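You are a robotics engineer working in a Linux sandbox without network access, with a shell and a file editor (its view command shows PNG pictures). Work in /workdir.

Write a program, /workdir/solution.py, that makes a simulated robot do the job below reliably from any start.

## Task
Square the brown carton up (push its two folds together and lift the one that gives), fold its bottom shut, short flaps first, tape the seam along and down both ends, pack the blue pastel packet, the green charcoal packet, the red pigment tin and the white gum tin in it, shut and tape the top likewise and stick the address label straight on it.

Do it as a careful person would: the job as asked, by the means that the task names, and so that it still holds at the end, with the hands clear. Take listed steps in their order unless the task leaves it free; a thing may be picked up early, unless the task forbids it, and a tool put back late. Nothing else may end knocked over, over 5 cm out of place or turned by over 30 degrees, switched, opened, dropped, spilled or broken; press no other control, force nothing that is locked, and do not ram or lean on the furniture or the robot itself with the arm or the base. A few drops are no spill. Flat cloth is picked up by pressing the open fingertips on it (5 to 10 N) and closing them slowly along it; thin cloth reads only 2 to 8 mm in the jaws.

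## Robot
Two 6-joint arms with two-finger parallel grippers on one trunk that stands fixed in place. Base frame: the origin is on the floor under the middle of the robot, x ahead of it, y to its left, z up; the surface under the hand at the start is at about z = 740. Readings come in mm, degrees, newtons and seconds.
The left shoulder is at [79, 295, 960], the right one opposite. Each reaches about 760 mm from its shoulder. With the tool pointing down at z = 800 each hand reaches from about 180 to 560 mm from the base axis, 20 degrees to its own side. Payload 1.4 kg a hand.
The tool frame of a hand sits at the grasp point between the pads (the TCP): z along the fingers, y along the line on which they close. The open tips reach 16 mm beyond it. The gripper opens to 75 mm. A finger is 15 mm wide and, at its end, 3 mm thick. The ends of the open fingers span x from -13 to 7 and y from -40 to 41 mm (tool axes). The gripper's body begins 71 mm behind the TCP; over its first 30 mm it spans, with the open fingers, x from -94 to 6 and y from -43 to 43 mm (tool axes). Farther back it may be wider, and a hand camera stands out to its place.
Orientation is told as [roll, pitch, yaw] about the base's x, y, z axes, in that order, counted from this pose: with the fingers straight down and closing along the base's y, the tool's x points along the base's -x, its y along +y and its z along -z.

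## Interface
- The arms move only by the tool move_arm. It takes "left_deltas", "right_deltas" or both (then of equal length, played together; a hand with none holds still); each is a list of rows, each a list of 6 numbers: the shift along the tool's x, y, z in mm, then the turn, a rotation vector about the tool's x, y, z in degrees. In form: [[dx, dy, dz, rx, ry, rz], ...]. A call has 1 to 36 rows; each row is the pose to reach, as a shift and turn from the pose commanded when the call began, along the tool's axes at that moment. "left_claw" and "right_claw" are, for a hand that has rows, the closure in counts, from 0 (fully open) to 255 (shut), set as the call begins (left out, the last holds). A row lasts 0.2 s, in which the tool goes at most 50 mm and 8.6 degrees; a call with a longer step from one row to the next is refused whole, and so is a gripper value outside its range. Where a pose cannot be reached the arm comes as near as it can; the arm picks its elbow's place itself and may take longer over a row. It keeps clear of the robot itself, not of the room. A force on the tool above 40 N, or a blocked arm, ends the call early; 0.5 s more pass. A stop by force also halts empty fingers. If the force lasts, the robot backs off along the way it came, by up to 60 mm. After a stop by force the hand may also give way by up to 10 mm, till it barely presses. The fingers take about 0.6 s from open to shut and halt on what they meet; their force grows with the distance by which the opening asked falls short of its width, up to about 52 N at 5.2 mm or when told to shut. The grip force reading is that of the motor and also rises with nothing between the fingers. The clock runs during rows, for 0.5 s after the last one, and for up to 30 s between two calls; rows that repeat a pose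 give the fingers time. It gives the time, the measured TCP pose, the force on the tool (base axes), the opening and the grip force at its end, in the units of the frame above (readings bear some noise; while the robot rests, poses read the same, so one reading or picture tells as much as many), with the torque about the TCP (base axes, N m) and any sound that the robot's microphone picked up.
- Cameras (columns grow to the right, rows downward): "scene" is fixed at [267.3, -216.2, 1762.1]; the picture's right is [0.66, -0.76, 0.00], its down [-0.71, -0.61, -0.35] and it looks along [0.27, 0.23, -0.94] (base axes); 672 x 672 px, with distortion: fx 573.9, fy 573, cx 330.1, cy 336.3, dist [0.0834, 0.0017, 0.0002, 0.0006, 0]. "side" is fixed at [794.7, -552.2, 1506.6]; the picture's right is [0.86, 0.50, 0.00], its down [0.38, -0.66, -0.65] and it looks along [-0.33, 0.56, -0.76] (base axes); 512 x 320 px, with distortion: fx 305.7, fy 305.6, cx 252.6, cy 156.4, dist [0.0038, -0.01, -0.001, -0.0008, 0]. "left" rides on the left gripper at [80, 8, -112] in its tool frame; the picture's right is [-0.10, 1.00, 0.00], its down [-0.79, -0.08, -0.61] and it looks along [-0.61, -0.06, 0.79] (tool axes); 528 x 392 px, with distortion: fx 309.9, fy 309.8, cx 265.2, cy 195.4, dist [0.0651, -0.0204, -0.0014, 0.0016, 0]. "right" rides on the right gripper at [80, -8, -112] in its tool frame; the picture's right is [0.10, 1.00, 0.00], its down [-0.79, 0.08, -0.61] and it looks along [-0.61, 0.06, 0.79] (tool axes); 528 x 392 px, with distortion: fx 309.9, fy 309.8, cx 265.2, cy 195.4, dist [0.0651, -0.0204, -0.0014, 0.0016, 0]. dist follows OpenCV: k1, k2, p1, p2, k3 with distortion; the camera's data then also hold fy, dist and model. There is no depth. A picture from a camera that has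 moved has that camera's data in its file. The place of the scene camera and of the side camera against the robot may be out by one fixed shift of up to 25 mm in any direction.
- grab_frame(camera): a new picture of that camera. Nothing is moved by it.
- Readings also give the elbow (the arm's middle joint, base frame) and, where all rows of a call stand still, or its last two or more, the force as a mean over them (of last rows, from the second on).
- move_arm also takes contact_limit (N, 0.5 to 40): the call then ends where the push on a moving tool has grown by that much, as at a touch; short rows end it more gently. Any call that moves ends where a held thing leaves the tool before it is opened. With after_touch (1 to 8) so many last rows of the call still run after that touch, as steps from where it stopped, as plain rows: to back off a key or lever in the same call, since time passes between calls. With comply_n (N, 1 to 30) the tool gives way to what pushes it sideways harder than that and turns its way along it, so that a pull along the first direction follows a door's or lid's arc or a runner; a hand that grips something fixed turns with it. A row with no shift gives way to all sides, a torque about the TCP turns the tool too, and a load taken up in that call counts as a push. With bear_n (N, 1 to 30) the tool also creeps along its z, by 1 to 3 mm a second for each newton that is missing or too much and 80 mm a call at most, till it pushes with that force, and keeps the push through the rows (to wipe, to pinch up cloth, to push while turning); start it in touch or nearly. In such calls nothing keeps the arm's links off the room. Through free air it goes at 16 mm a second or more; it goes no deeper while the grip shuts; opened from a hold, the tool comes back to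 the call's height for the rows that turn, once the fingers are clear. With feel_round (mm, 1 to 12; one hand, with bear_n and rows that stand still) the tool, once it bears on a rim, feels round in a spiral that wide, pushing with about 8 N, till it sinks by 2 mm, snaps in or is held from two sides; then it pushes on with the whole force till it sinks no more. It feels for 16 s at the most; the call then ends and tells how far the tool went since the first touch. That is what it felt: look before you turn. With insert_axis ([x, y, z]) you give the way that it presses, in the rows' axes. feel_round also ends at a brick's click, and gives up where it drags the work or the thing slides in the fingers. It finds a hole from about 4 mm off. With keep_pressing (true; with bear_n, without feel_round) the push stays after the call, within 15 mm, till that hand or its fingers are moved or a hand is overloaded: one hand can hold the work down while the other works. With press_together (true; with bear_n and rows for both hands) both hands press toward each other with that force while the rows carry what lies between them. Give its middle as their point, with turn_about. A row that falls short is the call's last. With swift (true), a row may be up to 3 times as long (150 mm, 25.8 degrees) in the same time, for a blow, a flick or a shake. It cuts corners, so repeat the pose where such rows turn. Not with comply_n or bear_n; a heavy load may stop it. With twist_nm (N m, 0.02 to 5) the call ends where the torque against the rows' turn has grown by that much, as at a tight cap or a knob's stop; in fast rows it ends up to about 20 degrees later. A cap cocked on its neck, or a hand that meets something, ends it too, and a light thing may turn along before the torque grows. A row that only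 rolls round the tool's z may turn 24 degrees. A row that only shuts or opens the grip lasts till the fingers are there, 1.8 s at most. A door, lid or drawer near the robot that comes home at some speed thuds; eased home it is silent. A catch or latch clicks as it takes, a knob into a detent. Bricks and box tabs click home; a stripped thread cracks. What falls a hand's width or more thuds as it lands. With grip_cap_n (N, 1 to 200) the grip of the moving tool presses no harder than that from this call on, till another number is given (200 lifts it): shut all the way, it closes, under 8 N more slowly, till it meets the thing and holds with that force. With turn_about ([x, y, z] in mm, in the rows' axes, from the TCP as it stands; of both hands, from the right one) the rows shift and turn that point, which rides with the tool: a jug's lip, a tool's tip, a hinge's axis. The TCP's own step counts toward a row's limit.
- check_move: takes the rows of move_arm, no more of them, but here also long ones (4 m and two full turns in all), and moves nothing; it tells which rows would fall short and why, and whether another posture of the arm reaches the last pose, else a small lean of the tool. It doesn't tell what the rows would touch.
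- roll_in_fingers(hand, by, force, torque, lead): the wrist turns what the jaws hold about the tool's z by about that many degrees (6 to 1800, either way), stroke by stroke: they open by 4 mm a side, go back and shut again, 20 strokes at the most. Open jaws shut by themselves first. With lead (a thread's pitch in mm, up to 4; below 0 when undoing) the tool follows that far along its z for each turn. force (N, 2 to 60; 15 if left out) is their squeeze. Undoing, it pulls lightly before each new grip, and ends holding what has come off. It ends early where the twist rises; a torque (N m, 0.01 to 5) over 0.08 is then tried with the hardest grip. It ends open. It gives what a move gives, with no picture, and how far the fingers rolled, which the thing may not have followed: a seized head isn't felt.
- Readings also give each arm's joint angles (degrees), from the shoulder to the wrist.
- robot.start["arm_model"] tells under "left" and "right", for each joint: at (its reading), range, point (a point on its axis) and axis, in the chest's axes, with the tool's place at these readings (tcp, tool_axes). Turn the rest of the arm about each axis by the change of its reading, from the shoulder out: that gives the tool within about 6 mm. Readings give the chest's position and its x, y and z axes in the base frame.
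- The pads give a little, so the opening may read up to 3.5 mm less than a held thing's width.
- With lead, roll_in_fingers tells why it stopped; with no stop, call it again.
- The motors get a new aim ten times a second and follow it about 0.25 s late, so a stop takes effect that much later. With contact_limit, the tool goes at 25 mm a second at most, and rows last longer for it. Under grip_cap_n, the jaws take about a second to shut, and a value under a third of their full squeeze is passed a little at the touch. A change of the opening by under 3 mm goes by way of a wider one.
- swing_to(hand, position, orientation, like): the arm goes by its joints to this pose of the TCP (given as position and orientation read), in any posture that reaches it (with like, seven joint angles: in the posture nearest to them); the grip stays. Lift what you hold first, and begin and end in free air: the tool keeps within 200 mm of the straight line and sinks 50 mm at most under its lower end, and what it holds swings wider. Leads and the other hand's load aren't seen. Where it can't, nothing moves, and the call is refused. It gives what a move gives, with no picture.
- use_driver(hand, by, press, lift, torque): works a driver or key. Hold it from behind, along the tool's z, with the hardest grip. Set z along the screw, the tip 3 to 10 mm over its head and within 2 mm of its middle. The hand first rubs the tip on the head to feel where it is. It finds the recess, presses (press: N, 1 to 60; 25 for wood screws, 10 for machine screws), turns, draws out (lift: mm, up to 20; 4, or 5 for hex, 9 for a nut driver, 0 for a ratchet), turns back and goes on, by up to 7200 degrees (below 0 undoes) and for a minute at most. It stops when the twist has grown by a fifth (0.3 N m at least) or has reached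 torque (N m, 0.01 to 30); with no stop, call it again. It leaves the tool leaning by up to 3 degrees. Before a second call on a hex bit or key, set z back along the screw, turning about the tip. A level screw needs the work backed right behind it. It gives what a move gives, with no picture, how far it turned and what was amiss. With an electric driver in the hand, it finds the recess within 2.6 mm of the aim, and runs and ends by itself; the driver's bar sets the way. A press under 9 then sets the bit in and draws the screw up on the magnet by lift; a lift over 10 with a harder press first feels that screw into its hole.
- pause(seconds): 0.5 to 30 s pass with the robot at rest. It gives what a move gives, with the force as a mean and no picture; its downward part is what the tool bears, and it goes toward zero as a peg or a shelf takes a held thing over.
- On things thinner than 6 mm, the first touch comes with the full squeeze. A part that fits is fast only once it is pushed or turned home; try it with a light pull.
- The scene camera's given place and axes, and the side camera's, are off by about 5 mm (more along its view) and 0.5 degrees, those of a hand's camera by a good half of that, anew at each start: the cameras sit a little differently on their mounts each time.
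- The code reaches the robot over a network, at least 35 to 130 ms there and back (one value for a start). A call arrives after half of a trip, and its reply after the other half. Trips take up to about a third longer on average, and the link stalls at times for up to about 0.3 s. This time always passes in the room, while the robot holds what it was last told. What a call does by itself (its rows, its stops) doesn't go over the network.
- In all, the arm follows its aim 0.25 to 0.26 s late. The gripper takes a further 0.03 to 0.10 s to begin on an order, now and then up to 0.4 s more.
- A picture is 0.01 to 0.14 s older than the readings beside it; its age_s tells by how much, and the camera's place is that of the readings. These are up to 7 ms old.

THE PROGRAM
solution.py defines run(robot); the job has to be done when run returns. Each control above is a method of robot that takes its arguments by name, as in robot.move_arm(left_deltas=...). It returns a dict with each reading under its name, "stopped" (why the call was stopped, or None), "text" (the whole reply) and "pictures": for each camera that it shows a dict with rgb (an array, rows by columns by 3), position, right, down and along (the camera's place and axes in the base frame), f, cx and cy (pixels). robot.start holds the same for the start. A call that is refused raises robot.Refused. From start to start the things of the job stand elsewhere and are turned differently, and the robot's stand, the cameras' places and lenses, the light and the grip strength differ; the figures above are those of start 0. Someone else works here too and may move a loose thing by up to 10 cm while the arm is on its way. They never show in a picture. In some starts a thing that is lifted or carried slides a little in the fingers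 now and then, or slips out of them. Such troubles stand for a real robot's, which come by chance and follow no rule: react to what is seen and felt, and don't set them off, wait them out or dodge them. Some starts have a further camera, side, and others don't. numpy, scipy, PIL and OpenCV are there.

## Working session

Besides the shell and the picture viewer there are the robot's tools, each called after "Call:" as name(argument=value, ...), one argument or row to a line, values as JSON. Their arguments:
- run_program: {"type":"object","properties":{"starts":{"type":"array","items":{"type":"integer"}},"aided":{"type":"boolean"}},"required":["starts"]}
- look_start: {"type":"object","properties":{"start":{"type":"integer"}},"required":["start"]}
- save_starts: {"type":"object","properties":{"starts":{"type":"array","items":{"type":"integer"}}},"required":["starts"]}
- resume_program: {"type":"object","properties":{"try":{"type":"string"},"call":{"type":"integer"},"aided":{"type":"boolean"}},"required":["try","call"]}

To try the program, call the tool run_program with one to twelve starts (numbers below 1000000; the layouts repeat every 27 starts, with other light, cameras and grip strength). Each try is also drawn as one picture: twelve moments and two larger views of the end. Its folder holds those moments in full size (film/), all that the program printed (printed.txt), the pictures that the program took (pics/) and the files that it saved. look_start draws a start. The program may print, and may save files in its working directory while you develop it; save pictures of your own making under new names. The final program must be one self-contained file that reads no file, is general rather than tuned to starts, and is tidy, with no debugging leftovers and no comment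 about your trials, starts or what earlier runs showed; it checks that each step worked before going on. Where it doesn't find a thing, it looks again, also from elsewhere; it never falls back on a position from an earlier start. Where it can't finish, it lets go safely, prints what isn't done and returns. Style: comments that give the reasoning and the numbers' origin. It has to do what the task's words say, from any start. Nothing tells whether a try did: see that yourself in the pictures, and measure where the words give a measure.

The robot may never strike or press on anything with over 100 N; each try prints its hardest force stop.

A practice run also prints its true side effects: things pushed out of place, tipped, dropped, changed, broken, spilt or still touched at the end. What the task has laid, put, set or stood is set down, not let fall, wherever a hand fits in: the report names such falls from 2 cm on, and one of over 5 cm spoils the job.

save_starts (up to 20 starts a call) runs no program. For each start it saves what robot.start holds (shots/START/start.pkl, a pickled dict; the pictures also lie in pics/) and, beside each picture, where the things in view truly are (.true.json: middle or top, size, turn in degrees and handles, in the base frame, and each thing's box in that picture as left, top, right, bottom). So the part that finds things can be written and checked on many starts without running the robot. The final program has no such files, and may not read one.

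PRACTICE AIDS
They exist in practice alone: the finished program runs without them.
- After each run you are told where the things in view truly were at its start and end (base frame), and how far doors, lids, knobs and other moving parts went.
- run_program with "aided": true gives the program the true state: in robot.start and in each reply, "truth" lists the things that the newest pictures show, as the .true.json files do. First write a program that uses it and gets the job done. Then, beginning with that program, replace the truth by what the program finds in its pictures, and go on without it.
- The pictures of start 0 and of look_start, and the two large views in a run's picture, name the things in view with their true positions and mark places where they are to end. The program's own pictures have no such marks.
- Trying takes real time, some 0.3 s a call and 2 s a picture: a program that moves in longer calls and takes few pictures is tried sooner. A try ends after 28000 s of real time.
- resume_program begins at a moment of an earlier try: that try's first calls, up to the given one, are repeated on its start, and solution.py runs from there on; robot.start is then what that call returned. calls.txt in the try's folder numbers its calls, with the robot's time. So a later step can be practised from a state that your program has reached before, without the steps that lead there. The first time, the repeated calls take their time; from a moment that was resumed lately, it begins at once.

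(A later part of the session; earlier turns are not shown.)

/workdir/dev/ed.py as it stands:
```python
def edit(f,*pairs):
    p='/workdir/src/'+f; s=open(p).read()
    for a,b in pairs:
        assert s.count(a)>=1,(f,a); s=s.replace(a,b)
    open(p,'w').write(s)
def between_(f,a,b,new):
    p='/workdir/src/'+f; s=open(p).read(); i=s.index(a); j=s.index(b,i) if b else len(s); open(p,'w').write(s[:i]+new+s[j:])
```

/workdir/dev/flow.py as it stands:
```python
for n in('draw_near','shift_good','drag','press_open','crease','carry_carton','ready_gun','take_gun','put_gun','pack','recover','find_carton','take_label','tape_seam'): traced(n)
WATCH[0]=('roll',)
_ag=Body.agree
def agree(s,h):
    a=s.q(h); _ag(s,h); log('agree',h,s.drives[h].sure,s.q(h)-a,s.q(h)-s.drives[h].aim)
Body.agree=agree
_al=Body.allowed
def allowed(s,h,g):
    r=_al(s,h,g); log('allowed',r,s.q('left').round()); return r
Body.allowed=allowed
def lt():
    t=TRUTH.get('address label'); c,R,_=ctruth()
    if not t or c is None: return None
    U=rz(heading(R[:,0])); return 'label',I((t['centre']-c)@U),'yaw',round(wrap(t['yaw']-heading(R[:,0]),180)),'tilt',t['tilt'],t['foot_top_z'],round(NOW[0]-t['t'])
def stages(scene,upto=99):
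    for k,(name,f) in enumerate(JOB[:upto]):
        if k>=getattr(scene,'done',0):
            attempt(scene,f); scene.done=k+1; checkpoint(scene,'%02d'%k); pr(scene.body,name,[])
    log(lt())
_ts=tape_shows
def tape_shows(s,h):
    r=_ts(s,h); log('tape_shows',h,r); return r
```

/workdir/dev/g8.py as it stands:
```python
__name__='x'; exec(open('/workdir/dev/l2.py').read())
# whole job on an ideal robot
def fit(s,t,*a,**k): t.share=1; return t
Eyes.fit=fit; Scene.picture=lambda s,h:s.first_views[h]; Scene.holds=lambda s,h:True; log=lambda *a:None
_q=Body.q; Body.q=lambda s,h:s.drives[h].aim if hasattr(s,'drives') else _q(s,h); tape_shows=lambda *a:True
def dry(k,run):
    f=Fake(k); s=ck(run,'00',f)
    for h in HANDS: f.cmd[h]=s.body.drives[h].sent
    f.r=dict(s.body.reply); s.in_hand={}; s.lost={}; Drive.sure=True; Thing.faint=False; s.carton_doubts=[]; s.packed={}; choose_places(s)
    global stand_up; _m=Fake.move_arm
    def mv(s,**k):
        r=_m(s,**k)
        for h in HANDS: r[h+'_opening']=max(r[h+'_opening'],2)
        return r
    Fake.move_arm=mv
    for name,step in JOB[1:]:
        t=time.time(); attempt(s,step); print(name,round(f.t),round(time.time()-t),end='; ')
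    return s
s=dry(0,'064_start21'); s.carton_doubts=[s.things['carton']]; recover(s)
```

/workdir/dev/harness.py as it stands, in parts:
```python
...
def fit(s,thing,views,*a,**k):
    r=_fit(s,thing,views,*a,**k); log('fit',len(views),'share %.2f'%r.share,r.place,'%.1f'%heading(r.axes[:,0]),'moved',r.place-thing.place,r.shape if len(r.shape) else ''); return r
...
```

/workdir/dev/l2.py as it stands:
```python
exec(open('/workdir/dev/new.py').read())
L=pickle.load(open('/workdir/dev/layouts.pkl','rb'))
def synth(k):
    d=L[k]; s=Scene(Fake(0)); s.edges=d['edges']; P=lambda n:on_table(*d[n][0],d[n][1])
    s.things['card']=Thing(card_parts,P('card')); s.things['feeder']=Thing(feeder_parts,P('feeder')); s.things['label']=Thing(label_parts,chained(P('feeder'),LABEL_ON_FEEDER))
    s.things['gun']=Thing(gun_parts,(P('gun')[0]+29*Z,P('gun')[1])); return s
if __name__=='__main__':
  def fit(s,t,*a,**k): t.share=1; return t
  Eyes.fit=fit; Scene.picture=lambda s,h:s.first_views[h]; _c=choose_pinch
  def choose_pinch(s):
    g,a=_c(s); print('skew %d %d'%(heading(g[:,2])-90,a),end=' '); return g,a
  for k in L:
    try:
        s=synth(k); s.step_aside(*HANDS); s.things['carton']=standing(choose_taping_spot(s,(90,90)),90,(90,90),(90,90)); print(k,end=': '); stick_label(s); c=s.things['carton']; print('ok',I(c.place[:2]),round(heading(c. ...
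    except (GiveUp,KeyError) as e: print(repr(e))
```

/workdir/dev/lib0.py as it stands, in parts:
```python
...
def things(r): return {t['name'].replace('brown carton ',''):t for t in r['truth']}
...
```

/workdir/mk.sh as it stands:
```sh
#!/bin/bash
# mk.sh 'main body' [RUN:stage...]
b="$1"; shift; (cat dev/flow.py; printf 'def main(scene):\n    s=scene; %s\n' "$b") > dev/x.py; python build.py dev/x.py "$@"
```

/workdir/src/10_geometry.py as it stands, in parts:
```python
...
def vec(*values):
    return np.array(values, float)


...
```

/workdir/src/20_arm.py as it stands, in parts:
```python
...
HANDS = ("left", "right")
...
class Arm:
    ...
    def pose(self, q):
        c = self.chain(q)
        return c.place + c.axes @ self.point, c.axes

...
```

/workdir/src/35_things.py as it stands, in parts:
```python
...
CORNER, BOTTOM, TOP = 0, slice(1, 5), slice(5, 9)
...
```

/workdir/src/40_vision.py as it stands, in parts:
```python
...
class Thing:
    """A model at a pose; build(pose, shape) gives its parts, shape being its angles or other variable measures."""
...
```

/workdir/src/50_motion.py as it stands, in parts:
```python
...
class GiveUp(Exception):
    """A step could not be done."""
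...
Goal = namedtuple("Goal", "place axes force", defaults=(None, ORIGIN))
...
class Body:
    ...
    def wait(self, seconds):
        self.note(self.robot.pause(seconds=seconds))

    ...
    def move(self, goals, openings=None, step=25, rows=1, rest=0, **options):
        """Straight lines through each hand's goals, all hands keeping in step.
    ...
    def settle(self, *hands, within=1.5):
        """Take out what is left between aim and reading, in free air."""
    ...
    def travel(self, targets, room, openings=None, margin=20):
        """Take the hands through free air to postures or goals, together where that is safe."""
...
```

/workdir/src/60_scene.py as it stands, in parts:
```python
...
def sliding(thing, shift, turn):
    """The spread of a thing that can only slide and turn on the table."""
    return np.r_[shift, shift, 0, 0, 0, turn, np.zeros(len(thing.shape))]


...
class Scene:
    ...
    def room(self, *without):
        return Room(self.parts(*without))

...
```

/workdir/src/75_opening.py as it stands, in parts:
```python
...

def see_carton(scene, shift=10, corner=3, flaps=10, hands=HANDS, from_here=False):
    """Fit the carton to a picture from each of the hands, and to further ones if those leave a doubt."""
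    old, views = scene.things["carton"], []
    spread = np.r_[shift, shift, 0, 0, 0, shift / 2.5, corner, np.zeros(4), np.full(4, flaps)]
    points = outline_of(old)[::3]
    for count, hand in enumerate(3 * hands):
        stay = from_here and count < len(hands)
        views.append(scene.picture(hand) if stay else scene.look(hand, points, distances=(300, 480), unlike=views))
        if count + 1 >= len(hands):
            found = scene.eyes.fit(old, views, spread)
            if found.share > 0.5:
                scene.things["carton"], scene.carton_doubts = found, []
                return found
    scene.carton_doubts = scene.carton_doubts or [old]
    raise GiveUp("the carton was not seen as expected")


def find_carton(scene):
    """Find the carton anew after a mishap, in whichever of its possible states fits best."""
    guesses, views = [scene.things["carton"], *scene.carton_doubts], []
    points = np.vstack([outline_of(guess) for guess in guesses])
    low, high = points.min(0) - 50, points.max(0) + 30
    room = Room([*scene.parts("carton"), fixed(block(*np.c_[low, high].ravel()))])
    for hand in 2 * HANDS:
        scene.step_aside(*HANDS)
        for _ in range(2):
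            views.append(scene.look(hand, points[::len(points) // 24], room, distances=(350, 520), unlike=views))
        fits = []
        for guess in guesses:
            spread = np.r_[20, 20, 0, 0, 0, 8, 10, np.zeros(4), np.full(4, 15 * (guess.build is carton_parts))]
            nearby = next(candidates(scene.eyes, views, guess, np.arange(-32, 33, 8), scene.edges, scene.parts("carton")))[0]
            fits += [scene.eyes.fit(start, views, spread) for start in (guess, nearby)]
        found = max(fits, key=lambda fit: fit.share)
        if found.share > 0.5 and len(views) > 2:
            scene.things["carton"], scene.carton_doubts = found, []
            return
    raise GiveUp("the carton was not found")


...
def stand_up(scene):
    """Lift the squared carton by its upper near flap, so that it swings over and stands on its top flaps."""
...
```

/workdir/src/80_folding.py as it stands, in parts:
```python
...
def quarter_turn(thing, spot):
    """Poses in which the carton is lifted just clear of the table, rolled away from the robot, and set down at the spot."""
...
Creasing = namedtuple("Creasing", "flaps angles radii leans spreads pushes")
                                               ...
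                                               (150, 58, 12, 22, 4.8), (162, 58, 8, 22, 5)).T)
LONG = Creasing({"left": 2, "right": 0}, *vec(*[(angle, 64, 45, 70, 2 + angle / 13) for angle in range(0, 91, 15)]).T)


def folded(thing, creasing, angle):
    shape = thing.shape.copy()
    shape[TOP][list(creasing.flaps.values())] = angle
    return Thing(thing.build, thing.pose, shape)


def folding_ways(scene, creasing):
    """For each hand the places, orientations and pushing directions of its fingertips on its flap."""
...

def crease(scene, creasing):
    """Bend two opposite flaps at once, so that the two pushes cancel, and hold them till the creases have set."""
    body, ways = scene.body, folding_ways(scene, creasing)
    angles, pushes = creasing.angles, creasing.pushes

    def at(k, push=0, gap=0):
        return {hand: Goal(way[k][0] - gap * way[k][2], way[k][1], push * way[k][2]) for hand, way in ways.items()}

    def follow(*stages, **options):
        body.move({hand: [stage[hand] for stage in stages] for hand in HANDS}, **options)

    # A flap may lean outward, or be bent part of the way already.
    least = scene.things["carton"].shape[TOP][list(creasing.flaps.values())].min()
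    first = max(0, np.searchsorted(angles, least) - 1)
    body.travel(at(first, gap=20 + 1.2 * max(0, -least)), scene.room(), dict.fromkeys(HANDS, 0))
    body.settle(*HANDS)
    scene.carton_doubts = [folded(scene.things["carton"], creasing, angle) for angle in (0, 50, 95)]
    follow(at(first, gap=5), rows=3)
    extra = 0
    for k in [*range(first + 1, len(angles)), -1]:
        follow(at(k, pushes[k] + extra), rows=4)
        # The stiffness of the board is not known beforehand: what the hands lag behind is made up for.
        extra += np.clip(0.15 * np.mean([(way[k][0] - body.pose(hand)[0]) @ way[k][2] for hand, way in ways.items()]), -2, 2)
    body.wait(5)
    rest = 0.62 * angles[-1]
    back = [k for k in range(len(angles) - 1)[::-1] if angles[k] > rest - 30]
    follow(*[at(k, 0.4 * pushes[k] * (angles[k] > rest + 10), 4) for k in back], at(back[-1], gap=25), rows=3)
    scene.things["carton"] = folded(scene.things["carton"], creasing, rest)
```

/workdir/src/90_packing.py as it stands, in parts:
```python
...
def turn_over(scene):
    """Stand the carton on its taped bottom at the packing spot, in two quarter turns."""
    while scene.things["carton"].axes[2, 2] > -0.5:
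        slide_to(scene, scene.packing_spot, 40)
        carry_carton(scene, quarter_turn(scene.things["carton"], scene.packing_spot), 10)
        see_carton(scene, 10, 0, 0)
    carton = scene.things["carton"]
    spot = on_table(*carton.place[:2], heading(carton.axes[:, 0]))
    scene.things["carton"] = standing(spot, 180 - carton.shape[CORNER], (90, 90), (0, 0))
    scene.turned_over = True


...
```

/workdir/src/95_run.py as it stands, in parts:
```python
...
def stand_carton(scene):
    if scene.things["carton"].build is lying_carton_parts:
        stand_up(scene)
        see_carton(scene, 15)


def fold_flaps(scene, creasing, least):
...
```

```bash
cd /workdir; for r in 16 19 21 22; do echo $r; grep 'crease<fold' runs/067_start$r/moves.txt | sed -n '1,30p' | sed 's/ft [-0-9,]* o 0 //g; s/crease<fold_flaps//' | cut -c1-200; done
```

```text
16
199.7  L 403,13,987 e 2,-1,-1 F 0,-1,-2 lag 9; R 392,-255,988 e 0,-2,0 F 1,1,-3 lag 3;
201.2  L 409,-11,983 e 10,8,-1 F -1,-5,-5 lag 23; R 396,-232,984 e 2,-12,0 F 2,6,-9 lag 19;
202.6  L 405,-36,969 e 7,6,-1 F -2,-4,-5 lag 21; R 397,-206,968 e 1,-9,-2 F 0,6,-4 lag 24;
204.0  L 404,-54,944 e 7,3,-2 F 0,-1,-2 lag 19; R 398,-191,947 e 2,-9,0 F 1,5,-12 lag 20;
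205.4  L 404,-57,914 e 7,2,-6 F 0,0,-9 lag 36; R 400,-191,918 e 3,-11,-2 F 1,2,-8 lag 18;
206.9  L 396,-40,892 e -1,9,-4 F -1,2,-7 lag 29; R 399,-197,895 e 3,-7,-1 F 0,-1,-12 lag 24;
208.6  L 394,-17,871 e -5,16,-5 F -1,3,-8 lag 33; R 399,-214,876 e 4,-8,-1 F 0,-3,-9 lag 22;
210.1  L 396,-15,869 e -3,8,-1 F 0,3,-1 lag 20; R 398,-219,871 e 3,-3,1 F -1,-3,-1 lag 15;
211.6  L 396,-15,869 e -3,7,-1 F 0,2,-2 lag 15; R 398,-220,871 e 3,-3,1 F 0,-2,-1 lag 11;
221.1  L 396,-52,972 e -2,-2,1 F 0,1,1 lag 6; R 402,-189,972 e 5,-1,1 F 0,-2,3 lag 13;
263.4  L 506,15,991 e -1,0,0 F 1,-1,-2 lag 11; R 370,-129,992 e -1,0,1 F 3,3,-3 lag 12;
264.8  L 491,1,987 e -1,3,-4 F -2,-4,-3 lag 23; R 385,-113,992 e 0,0,2 F 6,6,-4 lag 20;
266.2  L 483,-7,982 e 2,7,-4 F -4,-6,-2 lag 35; R 394,-102,989 e -2,-1,3 F 7,7,-6 lag 19;
267.6  L 472,-20,971 e 0,5,-6 F -3,-6,-6 lag 28; R 406,-89,979 e 1,0,2 F 5,5,-6 lag 12;
269.0  L 465,-27,960 e 0,7,-5 F -4,-4,-4 lag 37; R 413,-81,964 e 1,0,-1 F 4,4,-8 lag 30;
270.5  L 453,-36,933 e -5,3,-18 F -1,-1,-6 lag 22; R 419,-76,948 e 1,-1,-2 F 3,3,-9 lag 46;
271.9  L 456,-38,928 e 0,4,-6 F 1,-1,-8 lag 37; R 421,-74,930 e 0,-2,-4 F 2,2,-9 lag 52;
273.3  L 457,-39,928 e 1,4,-6 F 0,0,-7 lag 32; R 421,-73,930 e 0,-1,-4 F 1,1,-8 lag 48;
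282.5  L 496,1,999 e 1,-1,1 F -1,1,2 lag 4; R 379,-113,999 e -3,4,1 F -3,-5,4 lag 9;
860.1  L 398,34,906 e 3,0,1 F 1,-2,-3 lag 8; R 386,-233,904 e -1,-1,-1 F 0,2,-1 lag 8;
861.5  L 400,11,900 e 5,9,-2 F 0,-5,-5 lag 24; R 387,-204,900 e 0,-5,-2 F 0,5,-2 lag 20;
863.0  L 401,-14,887 e 5,7,-1 F -1,-4,-5 lag 19; R 386,-182,885 e -1,-6,-3 F 0,5,-9 lag 16;
864.4  L 402,-32,866 e 6,4,2 F -1,-1,-2 lag 20; R 387,-167,862 e 0,-6,-2 F 0,3,-9 lag 17;
865.8  L 403,-37,836 e 7,1,-1 F 0,-1,-10 lag 39; R 388,-167,834 e 1,-8,-3 F 0,1,-6 lag 18;
867.2  L 395,-21,809 e -1,8,-4 F -1,2,-6 lag 30; R 387,-176,810 e 0,-7,-4 F 0,-1,-10 lag 25;
868.6  L 391,-3,789 e -5,10,-5 F 0,3,-8 lag 37; R 388,-192,793 e 1,-6,-1 F 0,-3,-3 lag 17;
870.0  L 393,2,788 e -3,4,0 F 0,3,-1 lag 25; R 386,-200,788 e -1,-4,0 F 0,-3,0 lag 17;
871.5  L 393,3,787 e -3,5,-1 F 0,3,-1 lag 20; R 386,-201,788 e -1,-5,0 F 0,-3,0 lag 13;
880.9  L 395,-32,889 e -1,-2,1 F 0,2,5 lag 21; R 389,-169,887 e 2,-1,-1 F 0,-3,6 lag 13;
924.7  L 541,16,911 e 0,0,2 F 1,-2,-3 lag 11; R 416,-137,908 e 3,-3,0 F 3,4,-4 lag 10;
19
344.9  L 399,40,988 e 1,2,0 F 0,-1,-2 lag 11; R 393,-232,985 e -1,-3,-2 F 1,1,-4 lag 5;
346.4  L 400,16,983 e 5,10,-1 F 0,-5,-3 lag 25; R 394,-209,978 e -2,-12,-6 F 1,6,-8 lag 19;
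347.8  L 399,-12,967 e 4,6,-3 F 0,-5,-5 lag 23; R 396,-182,965 e -1,-10,-5 F 1,5,-9 lag 20;
349.3  L 398,-27,947 e 4,5,1 F 0,-4,-5 lag 23; R 397,-168,944 e -2,-10,-2 F 1,4,-12 lag 21;
350.7  L 399,-29,918 e 6,6,-2 F 0,-2,-12 lag 32; R 397,-165,915 e -1,-9,-5 F 0,1,-7 lag 22;
352.2  L 392,-15,891 e -2,10,-5 F 0,3,-6 lag 36; R 389,-174,890 e -9,-8,-6 F 1,-1,-9 lag 23;
353.7  L 390,1,873 e -5,9,-3 F 0,3,-6 lag 31; R 391,-190,873 e -7,-8,-4 F 1,-3,-6 lag 22;
355.2  L 393,5,871 e -2,3,0 F 0,3,1 lag 21; R 394,-196,869 e -3,-3,-1 F 0,-3,2 lag 15;
356.7  L 395,5,872 e 0,4,1 F 0,2,-1 lag 18; R 394,-197,870 e -3,-4,-1 F 0,-2,2 lag 12;
366.2  L 392,-29,969 e -1,-3,-2 F 0,2,2 lag 2; R 401,-164,971 e 3,1,0 F -2,-2,6 lag 15;
417.2  L 494,14,990 e 1,1,-1 F 1,-2,-3 lag 11; R 370,-142,992 e 1,-1,1 F 3,4,-4 lag 11;
418.6  L 484,-2,990 e 5,2,0 F -2,-5,-5 lag 22; R 384,-126,990 e 0,-2,0 F 6,7,-5 lag 23;
420.1  L 477,-10,988 e 8,6,2 F -2,-7,-7 lag 32; R 394,-116,987 e -1,-4,1 F 8,10,-8 lag 20;
421.6  L 461,-27,975 e 1,0,-2 F -5,-5,-4 lag 37; R 404,-103,976 e 0,-2,-1 F 6,8,-8 lag 11;
423.1  L 454,-36,962 e 2,0,-3 F -2,-5,-10 lag 32; R 410,-94,962 e -1,-2,-3 F 6,7,-11 lag 32;
424.5  L 444,-42,943 e -3,0,-7 F -3,-2,-7 lag 36; R 414,-90,944 e -3,-4,-7 F 4,5,-12 lag 47;
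426.0  L 440,-46,935 e -5,-1,1 F 0,-2,-10 lag 36; R 415,-88,927 e -4,-5,-7 F 4,5,-13 lag 60;
427.4  L 441,-46,935 e -3,-2,1 F 0,-2,-9 lag 34; R 415,-88,927 e -4,-5,-7 F 3,4,-12 lag 57;
436.7  L 483,-2,999 e 0,-3,0 F -1,2,3 lag 3; R 379,-128,997 e -1,0,-1 F -3,-3,2 lag 9;
935.2  L 394,36,903 e 0,1,-2 F 1,-1,-2 lag 10; R 392,-233,903 e -2,-1,-2 F 0,2,-1 lag 9;
936.7  L 396,15,897 e 4,13,-5 F 0,-5,-3 lag 27; R 391,-209,897 e -3,-10,-5 F 1,5,-6 lag 17;
938.1  L 397,-10,882 e 5,11,-5 F 0,-5,-5 lag 25; R 393,-184,883 e -3,-8,-5 F 1,5,-8 lag 19;
939.6  L 398,-26,859 e 6,10,-5 F 0,-3,-2 lag 17; R 392,-168,861 e -3,-7,-3 F 1,4,-11 lag 20;
941.0  L 398,-27,834 e 6,11,-4 F 0,-3,-12 lag 32; R 393,-167,834 e -3,-8,-3 F 0,1,-6 lag 23;
942.5  L 392,-20,808 e 0,9,-5 F -1,2,-6 lag 28; R 388,-175,810 e -8,-6,-4 F 1,-1,-9 lag 26;
944.0  L 391,-4,792 e -1,8,-2 F 0,3,-8 lag 39; R 389,-190,791 e -6,-4,-3 F 1,-3,-1 lag 17;
945.4  L 391,3,787 e -1,5,-1 F 0,3,2 lag 25; R 388,-200,785 e -7,-4,-2 F 0,-3,2 lag 17;
946.9  L 392,5,787 e -1,6,-1 F 0,2,1 lag 19; R 389,-201,786 e -6,-5,-2 F 0,-2,2 lag 12;
956.4  L 392,-31,888 e 0,-1,-1 F -1,2,6 lag 20; R 395,-167,885 e -1,1,-3 F -1,-2,9 lag 15;
995.7  L 544,11,911 e 0,1,3 F 1,-1,-1 lag 16; R 411,-134,907 e 2,-1,-1 F 3,4,-3 lag 10;
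21
275.4  L 397,32,987 e 1,0,0 F 1,-1,-1 lag 9; R 386,-235,988 e -1,1,0 F 1,2,-1 lag 7;
276.9  L 399,8,982 e 4,9,-2 F 0,-5,-3 lag 23; R 387,-214,982 e -2,-11,-3 F 1,5,-4 lag 15;
278.3  L 398,-21,968 e 6,4,-2 F 0,-4,-4 lag 20; R 389,-188,968 e -2,-9,-2 F 1,6,-10 lag 19;
279.7  L 397,-36,945 e 5,3,-2 F -1,-3,-4 lag 21; R 390,-171,947 e -2,-6,0 F 1,4,-11 lag 20;
281.1  L 396,-38,916 e 5,3,-3 F 0,-1,-9 lag 34; R 390,-170,917 e -2,-7,-3 F 1,1,-6 lag 21;
282.5  L 389,-22,890 e -3,10,-6 F 1,4,-5 lag 39; R 387,-179,893 e -5,-7,-3 F 1,-1,-9 lag 26;
283.9  L 388,-6,875 e -6,10,-2 F 0,3,-7 lag 35; R 388,-196,876 e -2,-7,-1 F 0,-2,-9 lag 25;
285.6  L 390,1,871 e -4,6,0 F 0,3,-1 lag 23; R 387,-204,871 e -2,-5,0 F -1,-3,0 lag 17;
287.1  L 391,1,871 e -3,6,1 F 0,2,-1 lag 18; R 387,-204,871 e -2,-5,0 F 0,-2,-1 lag 13;
296.5  L 390,-35,973 e -2,-3,2 F 0,2,2 lag 6; R 392,-170,971 e 1,1,0 F -1,-2,6 lag 14;
345.5  L 496,7,992 e 2,0,1 F 2,-2,-3 lag 11; R 357,-136,990 e 1,-1,-1 F 3,3,-2 lag 11;
346.9  L 479,-6,988 e 0,3,-3 F -1,-5,-4 lag 22; R 371,-121,990 e 0,-3,0 F 6,7,-4 lag 20;
348.3  L 473,-14,986 e 4,8,0 F -1,-8,-6 lag 31; R 381,-111,986 e -1,-4,0 F 7,8,-6 lag 17;
349.9  L 458,-29,975 e -1,4,-2 F -5,-5,-4 lag 40; R 392,-99,976 e 0,-3,-1 F 6,7,-7 lag 11;
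351.4  L 449,-39,961 e -2,2,-4 F -1,-5,-9 lag 33; R 399,-91,961 e 0,-3,-4 F 5,6,-9 lag 32;
353.0  L 442,-44,942 e -3,3,-8 F -2,1,-4 lag 37; R 403,-86,943 e -1,-4,-8 F 3,4,-9 lag 45;
354.4  L 437,-47,931 e -6,3,-4 F 1,-2,-8 lag 34; R 404,-85,926 e -4,-7,-8 F 3,3,-10 lag 55;
355.9  L 437,-47,931 e -6,3,-3 F 1,-2,-7 lag 29; R 405,-85,926 e -3,-6,-8 F 2,3,-9 lag 50;
365.1  L 485,-7,1000 e 1,-2,2 F -1,2,2 lag 5; R 367,-122,998 e 0,1,0 F -3,-3,3 lag 10;
878.3  L 394,32,906 e 1,1,1 F 1,-2,-3 lag 10; R 389,-234,907 e 0,3,2 F 0,1,-1 lag 7;
879.7  L 398,8,900 e 4,10,-2 F 1,-5,-4 lag 24; R 387,-207,902 e -1,-3,0 F 1,6,-4 lag 20;
881.1  L 398,-21,885 e 4,4,-3 F 0,-5,-3 lag 22; R 386,-185,888 e -1,-5,0 F 1,5,-10 lag 17;
882.7  L 398,-36,865 e 3,4,1 F -2,-2,-4 lag 23; R 386,-168,866 e -1,-3,2 F 1,3,-11 lag 20;
884.2  L 398,-40,834 e 3,2,-3 F 0,-1,-9 lag 40; R 387,-165,837 e 0,-2,0 F 0,0,-6 lag 22;
885.6  L 391,-23,809 e -4,9,-5 F 0,2,-7 lag 32; R 385,-179,812 e -2,-6,-2 F 1,-1,-11 lag 26;
887.0  L 388,-5,789 e -6,11,-5 F 0,3,-8 lag 41; R 388,-185,798 e 1,4,3 F 1,-5,-7 lag 30;
888.4  L 388,5,785 e -6,10,-3 F 0,4,0 lag 28; R 396,-185,796 e 9,14,8 F 0,-7,-6 lag 42;
889.8  L 389,7,785 e -6,12,-3 F 0,4,0 lag 30; R 397,-187,796 e 9,13,8 F 0,-7,-6 lag 44;
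899.2  L 395,-36,889 e 0,-3,1 F -1,3,6 lag 19; R 390,-172,888 e 3,0,0 F -1,-3,5 lag 14;
941.5  L 537,2,911 e 3,-1,2 F 1,-1,-2 lag 14; R 385,-128,911 e 0,-3,2 F 4,2,-4 lag 11;
22
248.9  L 390,29,988 e -2,1,0 F 1,0,0 lag 8; R 395,-240,987 e -1,-2,0 F 1,1,-3 lag 4;
250.3  L 394,7,981 e 1,11,-4 F 0,-4,-1 lag 23; R 396,-215,985 e 0,-9,0 F 1,4,-5 lag 15;
251.7  L 394,-20,967 e 2,7,-3 F 0,-4,-2 lag 20; R 397,-190,969 e 0,-8,-1 F -1,6,-4 lag 25;
253.0  L 394,-37,944 e 2,6,-3 F 0,-1,-1 lag 17; R 397,-173,948 e 0,-6,1 F 0,4,-12 lag 21;
254.4  L 393,-41,920 e 1,4,0 F 1,-1,-9 lag 36; R 397,-171,918 e 1,-5,-2 F 0,1,-7 lag 19;
255.8  L 389,-24,892 e -4,11,-3 F -1,2,-4 lag 30; R 393,-182,894 e -3,-7,-2 F 1,-1,-12 lag 24;
257.3  L 387,-6,876 e -5,12,-1 F 0,3,-6 lag 36; R 394,-201,875 e -2,-9,-2 F 1,-3,-7 lag 22;
258.7  L 388,-2,871 e -5,6,1 F 0,4,1 lag 25; R 393,-208,870 e -4,-6,0 F 0,-3,1 lag 16;
260.1  L 389,-1,871 e -4,7,1 F 0,3,0 lag 19; R 393,-208,870 e -3,-6,0 F 0,-2,1 lag 12;
269.4  L 389,-39,969 e -4,-4,-1 F -1,4,6 lag 20; R 398,-175,969 e 2,-1,-2 F 0,-1,0 lag 5;
309.7  L 508,10,989 e 0,3,-2 F 1,-2,-2 lag 11; R 372,-136,991 e 0,0,0 F 3,3,-2 lag 12;
311.1  L 495,-5,984 e 1,5,-7 F -1,-5,-3 lag 24; R 386,-120,991 e 0,0,1 F 6,6,-4 lag 21;
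312.5  L 489,-11,982 e 6,11,-4 F -2,-8,-5 lag 33; R 396,-109,988 e -1,-2,2 F 8,9,-7 lag 18;
313.9  L 475,-25,972 e 2,7,-6 F -4,-6,-4 lag 42; R 407,-97,978 e 0,-1,0 F 6,7,-7 lag 12;
315.4  L 466,-36,959 e 0,4,-6 F -2,-6,-8 lag 36; R 415,-88,962 e 0,0,-3 F 4,4,-8 lag 32;
316.7  L 458,-42,942 e -2,5,-8 F -2,0,-4 lag 37; R 419,-84,945 e -1,-2,-5 F 4,4,-10 lag 45;
318.1  L 459,-43,929 e 1,7,-5 F 1,-3,-11 lag 46; R 420,-82,927 e -2,-3,-7 F 2,2,-10 lag 55;
319.4  L 460,-44,929 e 2,6,-5 F 1,-2,-9 lag 40; R 421,-82,927 e -2,-3,-7 F 2,2,-9 lag 50;
328.6  L 500,-6,1001 e 2,-1,2 F -1,1,1 lag 4; R 382,-122,1000 e -1,1,2 F -3,-3,2 lag 10;
833.5  L 391,35,903 e 1,1,-2 F 1,-2,-3 lag 11; R 390,-233,906 e 0,1,1 F 0,2,-1 lag 8;
834.8  L 395,7,898 e 4,7,-4 F 0,-4,-3 lag 23; R 388,-204,902 e -1,-3,0 F 0,5,-4 lag 19;
836.2  L 395,-18,886 e 3,5,-2 F -1,-5,-3 lag 23; R 387,-183,888 e -1,-5,1 F 1,5,-11 lag 18;
837.5  L 395,-35,866 e 3,2,2 F -1,-2,-4 lag 22; R 386,-165,864 e -1,-1,0 F 0,2,-10 lag 17;
838.9  L 396,-40,836 e 3,0,-2 F 0,-1,-9 lag 39; R 387,-162,836 e -1,-1,-1 F 0,0,-6 lag 20;
840.3  L 389,-23,809 e -4,7,-4 F -1,2,-6 lag 32; R 386,-176,812 e -2,-5,-2 F 1,-2,-10 lag 24;
841.6  L 388,-6,792 e -4,8,-2 F 0,3,-9 lag 43; R 388,-192,795 e -1,-5,1 F 1,-4,-3 lag 20;
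843.0  L 387,2,786 e -5,6,-2 F 0,4,-1 lag 28; R 385,-203,788 e -4,-5,0 F 0,-4,2 lag 18;
844.4  L 387,3,786 e -5,6,-2 F 0,3,-1 lag 21; R 386,-204,787 e -3,-6,-1 F 0,-3,2 lag 14;
853.7  L 392,-35,888 e -1,-3,0 F -1,3,7 lag 21; R 389,-171,887 e 1,-1,-1 F 0,-2,6 lag 14;
902.4  L 546,13,908 e 0,0,-1 F 1,-2,-2 lag 14; R 414,-136,907 e -1,-1,-2 F 4,4,-3 lag 10;
```

```bash
cd /workdir; cat > /tmp/e.py <<'E'
exec(open('/workdir/dev/ed.py').read())
edit('80_folding.py',
('''LONG = Creasing({"left": 2, "right": 0}, *vec(*[(angle, 64, 45, 70, 2 + angle / 13) for angle in range(0, 91, 15)]).T)''',
'''# On an upright flap the fingertips sink toward the hinge and lose their leverage, so they begin high on the long ones.
LONG = Creasing({"left": 2, "right": 0}, *vec((0, 71, 45, 70, 2), (15, 71, 45, 70, 4), (30, 70, 45, 70, 6.5),
                                              (45, 67, 45, 70, 7.5), (60, 64, 45, 70, 8), (75, 64, 45, 70, 8.5),
                                              (90, 64, 45, 70, 9)).T)'''),
('''def folded(thing, creasing, angle):
    shape = thing.shape.copy()
    shape[TOP][list(creasing.flaps.values())] = angle
''','''def folded(thing, creasing, angles):
    shape = thing.shape.copy()
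    shape[TOP][list(creasing.flaps.values())] = angles
'''))
between_('80_folding.py','def crease(scene',None,'''def crease(scene, creasing):
    """Bend two opposite flaps at once, so that the two pushes cancel, and hold them till the creases have set."""
    body, thing, ways = scene.body, scene.things["carton"], folding_ways(scene, creasing)
    angles, pushes = creasing.angles, creasing.pushes

    def at(hand, k, push=0, gap=0):
        place, axes, inward = ways[hand][k]
        return Goal(place - gap * inward, axes, push * inward)

    # A flap may lean outward, or be bent part of the way already.
    folds = {hand: thing.shape[TOP][k] for hand, k in creasing.flaps.items()}
    firsts = {hand: max(0, np.searchsorted(angles, fold) - 1) for hand, fold in folds.items()}
    body.travel({hand: at(hand, k, gap=20 + 1.2 * max(0, -folds[hand])) for hand, k in firsts.items()},
                scene.room(), dict.fromkeys(HANDS, 0))
    body.settle(*HANDS)
    rest, last = 0.62 * angles[-1], len(angles) - 1
    scene.carton_doubts = [folded(thing, creasing, pair) for pair in product(np.arange(rest, 0, -47), repeat=2)]
    body.move({hand: at(hand, k, gap=5) for hand, k in firsts.items()}, rows=3)
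    extra, first = 0, min(firsts.values())
    for stage in range(first + 1, last + 2):
        # A flap that is further on than the other is pressed at once, to keep the carton from sliding.
        ks = {hand: min(max(stage, k + 2 * (k > first)), last) for hand, k in firsts.items()}
        body.move({hand: at(hand, k, pushes[k] + extra) for hand, k in ks.items()}, rows=4)
        # The stiffness of the board is not known beforehand: what the hands lag behind is made up for.
        lags = [(ways[hand][k][0] - body.pose(hand)[0]) @ ways[hand][k][2] for hand, k in ks.items()]
        extra += np.clip(0.15 * np.mean(lags), -2, 2)
    body.wait(5)
    back = [k for k in range(last)[::-1] if angles[k] > rest - 30]
    body.move({hand: [*[at(hand, k, 0.4 * pushes[k] * (angles[k] > rest + 10), 4) for k in back], at(hand, back[-1], gap=25)]
               for hand in HANDS}, rows=3)
    scene.things["carton"] = scene.carton_doubts[0]
''')
edit('75_opening.py',
('''            found = scene.eyes.fit(old, views, spread)
            if found.share > 0.5:''','''            # A fit only reaches some 20 degrees from where it begins, so the other possible states are tried too.
            found = max((scene.eyes.fit(guess, views, spread) for guess in carton_guesses(scene)), key=lambda fit: fit.share)
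            if found.share > 0.5:'''),
('''def see_carton(''','''def carton_guesses(scene):
    return dict.fromkeys([scene.things["carton"], *scene.carton_doubts])


def see_carton('''),
('guesses, views = [scene.things["carton"], *scene.carton_doubts], []','guesses, views = carton_guesses(scene), []'))
edit('90_packing.py',
('''        see_carton(scene, 10, 0, 0)
    carton''','''        # Should it have toppled on, it lies on its next face, about that face's width further ahead.
        turned = scene.things["carton"]
        ahead = turned.place + 140 * scene.packing_spot[1][:, 1], scene.packing_spot[1]
        scene.carton_doubts.append(Thing(turned.build, quarter_turn(turned, ahead)[-1], turned.shape))
        see_carton(scene, 10, 0, 0)
    carton'''))
edit('95_run.py',('''    if scene.things["carton"].build is lying_carton_parts:
        stand_up(scene)
        see_carton(scene, 15)
''','''    if scene.things["carton"].build is lying_carton_parts:
        stand_up(scene)
        if see_carton(scene, 15).build is lying_carton_parts:
            raise GiveUp("the carton did not stay standing")
'''))
E
python /tmp/e.py; cat src/00_head.py; cat dev/ed.py; cat src/65_places.py; grep -n "see_carton\|carton_doubts" src/*.py | grep -v "^src/75\|^src/80"
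```

```text
"""Make up, pack, tape and label a carton with two soft arms and their hand cameras."""
import re
from collections import namedtuple
from contextlib import suppress
from copy import copy

import cv2
import numpy as np
from scipy.linalg import block_diag
from scipy.spatial.distance import cdist
from scipy.spatial.transform import Rotation
def edit(f,*pairs):
    p='/workdir/src/'+f; s=open(p).read()
    for a,b in pairs:
        assert s.count(a)>=1,(f,a); s=s.replace(a,b)
    open(p,'w').write(s)
def between_(f,a,b,new):
    p='/workdir/src/'+f; s=open(p).read(); i=s.index(a); j=s.index(b,i) if b else len(s); open(p,'w').write(s[:i]+new+s[j:])


# ---------------------------------------------------------------- where to work

def free_plan(outlines, edges=(0, 1000)):
    """A function that tells how far points are from the convex hulls of the outlines and from the table's edges."""
    free = ((PLAN[..., 0] > edges[0]) & (PLAN[..., 1] < edges[1])).astype(np.uint8)
    for points in outlines:
        cv2.fillConvexPoly(free, cv2.convexHull(((points - PLAN[0, 0])[:, 1::-1] / CELL).round().astype(np.int32)), 0)
    distances = CELL * cv2.distanceTransform(free, cv2.DIST_L2, 5)

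    def gap(points):
        cells = ((points - PLAN[0, 0])[..., :2] / CELL).round().astype(int).clip(0, np.array(free.shape) - 1)
        return distances[cells[..., 0], cells[..., 1]]
    return gap


def on_table(x, y, yaw):
    return np.stack(np.broadcast_arrays(x, y, TABLE), -1), rz(yaw)


def carried(pose, points):
    return pose[0][..., None, :] + points @ transposed(pose[1])


# The outline of the flat carton, and of that with room for a fingertip beside each fold.
FLAT_OUTLINE = vec(*[(x, y, 0) for x in np.linspace(-120, 290, 18) for y in (-137, 137)],
                   *[(x, y, 0) for x in (-120, 290) for y in np.linspace(-137, 137, 12)])
SQUARING_OUTLINE = np.vstack([FLAT_OUTLINE, [(x, y, 0) for x in (-175, 325) for y in (-40, 0, 40)]])
FOOTPRINT = block(-124, 124, -89, 89, 0, 1).corners


def squaring_merit(scene, poses):
    """How well the flat carton lies for both hands, and so that the right one can get at its bottom flaps after."""
    (x, y, _), yaw = poses[0].T, heading(poses[1][:, :, 0].T)
    others, arms = scene.parts("carton", *GOODS), scene.body.arms
    model = Thing(lying_carton_parts, (ORIGIN, np.eye(3)), SOUGHT["carton"][0].shape)
    clear = free_plan([corners_of(part) for part in others])(carried(poses, SQUARING_OUTLINE)).min(-1)
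    # Leaning outward, a gripper's body comes down low beside the carton.
    hands = np.min([ease(arms[hand], *chained(poses, fold_goal(model, hand, angle, out=out)[:2]), Room(others), touching=True)
                    for hand in HANDS for angle, out in ((0, 17), (0, 0), (85, 0))], 0)
    starts = [[part[0] for part in swing_up(squared(model), model.pose, along, 40)] for along in (-30, 0, 30)]
    lifting = np.max([ease(arms["right"], *chained(poses, start), Room(others)) for start in starts], 0)
    return (np.minimum(clear - 22, 0) / 10 + np.minimum(x - max(430, scene.edges[0] + 75), 0) / 25
            + hands.clip(min=-6) + lifting.clip(min=-3)
            - ((x - 440) / 70) ** 2 - ((y + 70) / 75) ** 2 - ((yaw + 88) / 14) ** 2)


def choose_places(scene):
    """Where the carton is squared, folded and taped, and where the left hand can reach down into it."""
    spots = on_table(*grid(np.arange(380, 500, 6.0), np.arange(-160, 30, 8.0), np.arange(-100, -69, 3.0)))
    k = np.argmax(squaring_merit(scene, spots))
    scene.squaring_spot = spots[0][k], spots[1][k]
    scene.taping_spots = [choose_taping_spot(scene, lower) for lower in ((0, 0), (90, 90))]
    # Pointing straight down, the left hand reaches 470 mm from its shoulder; its end wall lies 120 mm nearer.
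    x = max(390, scene.edges[0] + 92)
    scene.packing_spot, scene.folding_spot = (on_table(x, 300 - np.sqrt(max(0, reach ** 2 - (x - 60) ** 2)), -90)
                                              for reach in (450, 520))


def carton_zones(scene):
    """The parts of the table that the carton is going to pass over."""
    squaring = np.vstack([carried(pose, SQUARING_OUTLINE) for pose in (scene.squaring_spot, scene.things["carton"].pose)])
    spots = scene.folding_spot, scene.packing_spot, *scene.taping_spots
    working = np.vstack([carried(pose, FOOTPRINT) for pose in spots])
    return [squaring, working] if scene.things["carton"].build is lying_carton_parts else [working]
src/60_scene.py:54:        self.carton_doubts = []     # other states in which the carton may be, if the present step goes wrong
src/87_taping.py:108:    carton = see_carton(scene, hands=("left", "left"))
src/87_taping.py:115:    scene.carton_doubts = [carton, folded(carton, LONG, 90)]
src/87_taping.py:117:    scene.things["carton"] = scene.carton_doubts[-1]
src/87_taping.py:133:    carton = see_carton(scene, 8, 0, 0, ("left",))
src/87_taping.py:134:    scene.carton_doubts = [carton]
src/90_packing.py:13:        scene.carton_doubts.append(Thing(turned.build, quarter_turn(turned, ahead)[-1], turned.shape))
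src/90_packing.py:14:        see_carton(scene, 10, 0, 0)
src/90_packing.py:55:    see_carton(scene, 4, 0, 3, ("left",), from_here=True)
src/92_label.py:143:    spot = chained(see_carton(scene, 4, 0, 0, ("right", "right"), from_here=True).pose, LABEL_ON_CARTON)
src/95_run.py:30:    if scene.carton_doubts:
src/95_run.py:68:        if see_carton(scene, 15, 8, 0).shape[CORNER] < 82:
src/95_run.py:75:        if see_carton(scene, 15).build is lying_carton_parts:
src/95_run.py:81:    if see_carton(scene).shape[TOP][list(creasing.flaps.values())].min() < least:
src/95_run.py:98:    flaps = see_carton(scene, flaps=4).shape[TOP]
```

```bash
cd /workdir; sed -i 's/^from copy import copy$/from copy import copy\nfrom itertools import product/' src/00_head.py; timeout 550 python dev/g8.py 2>&1 | tail -5; ./mk.sh "stages(s)"
```

```text
clear the table 70 2; square the carton up 119 1; stand the carton up 142 1; fold the short bottom flaps 175 4; fold the long bottom flaps 227 3; tape the bottom 352 3; turn the carton over 422 2; pack the goods 537 1; fold the short top flaps 567 4; fold the long top flaps 619 3; tape the top 717 2; put the gun back 736 0; lay the label on 859 2; press the label on 912 0; 
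```

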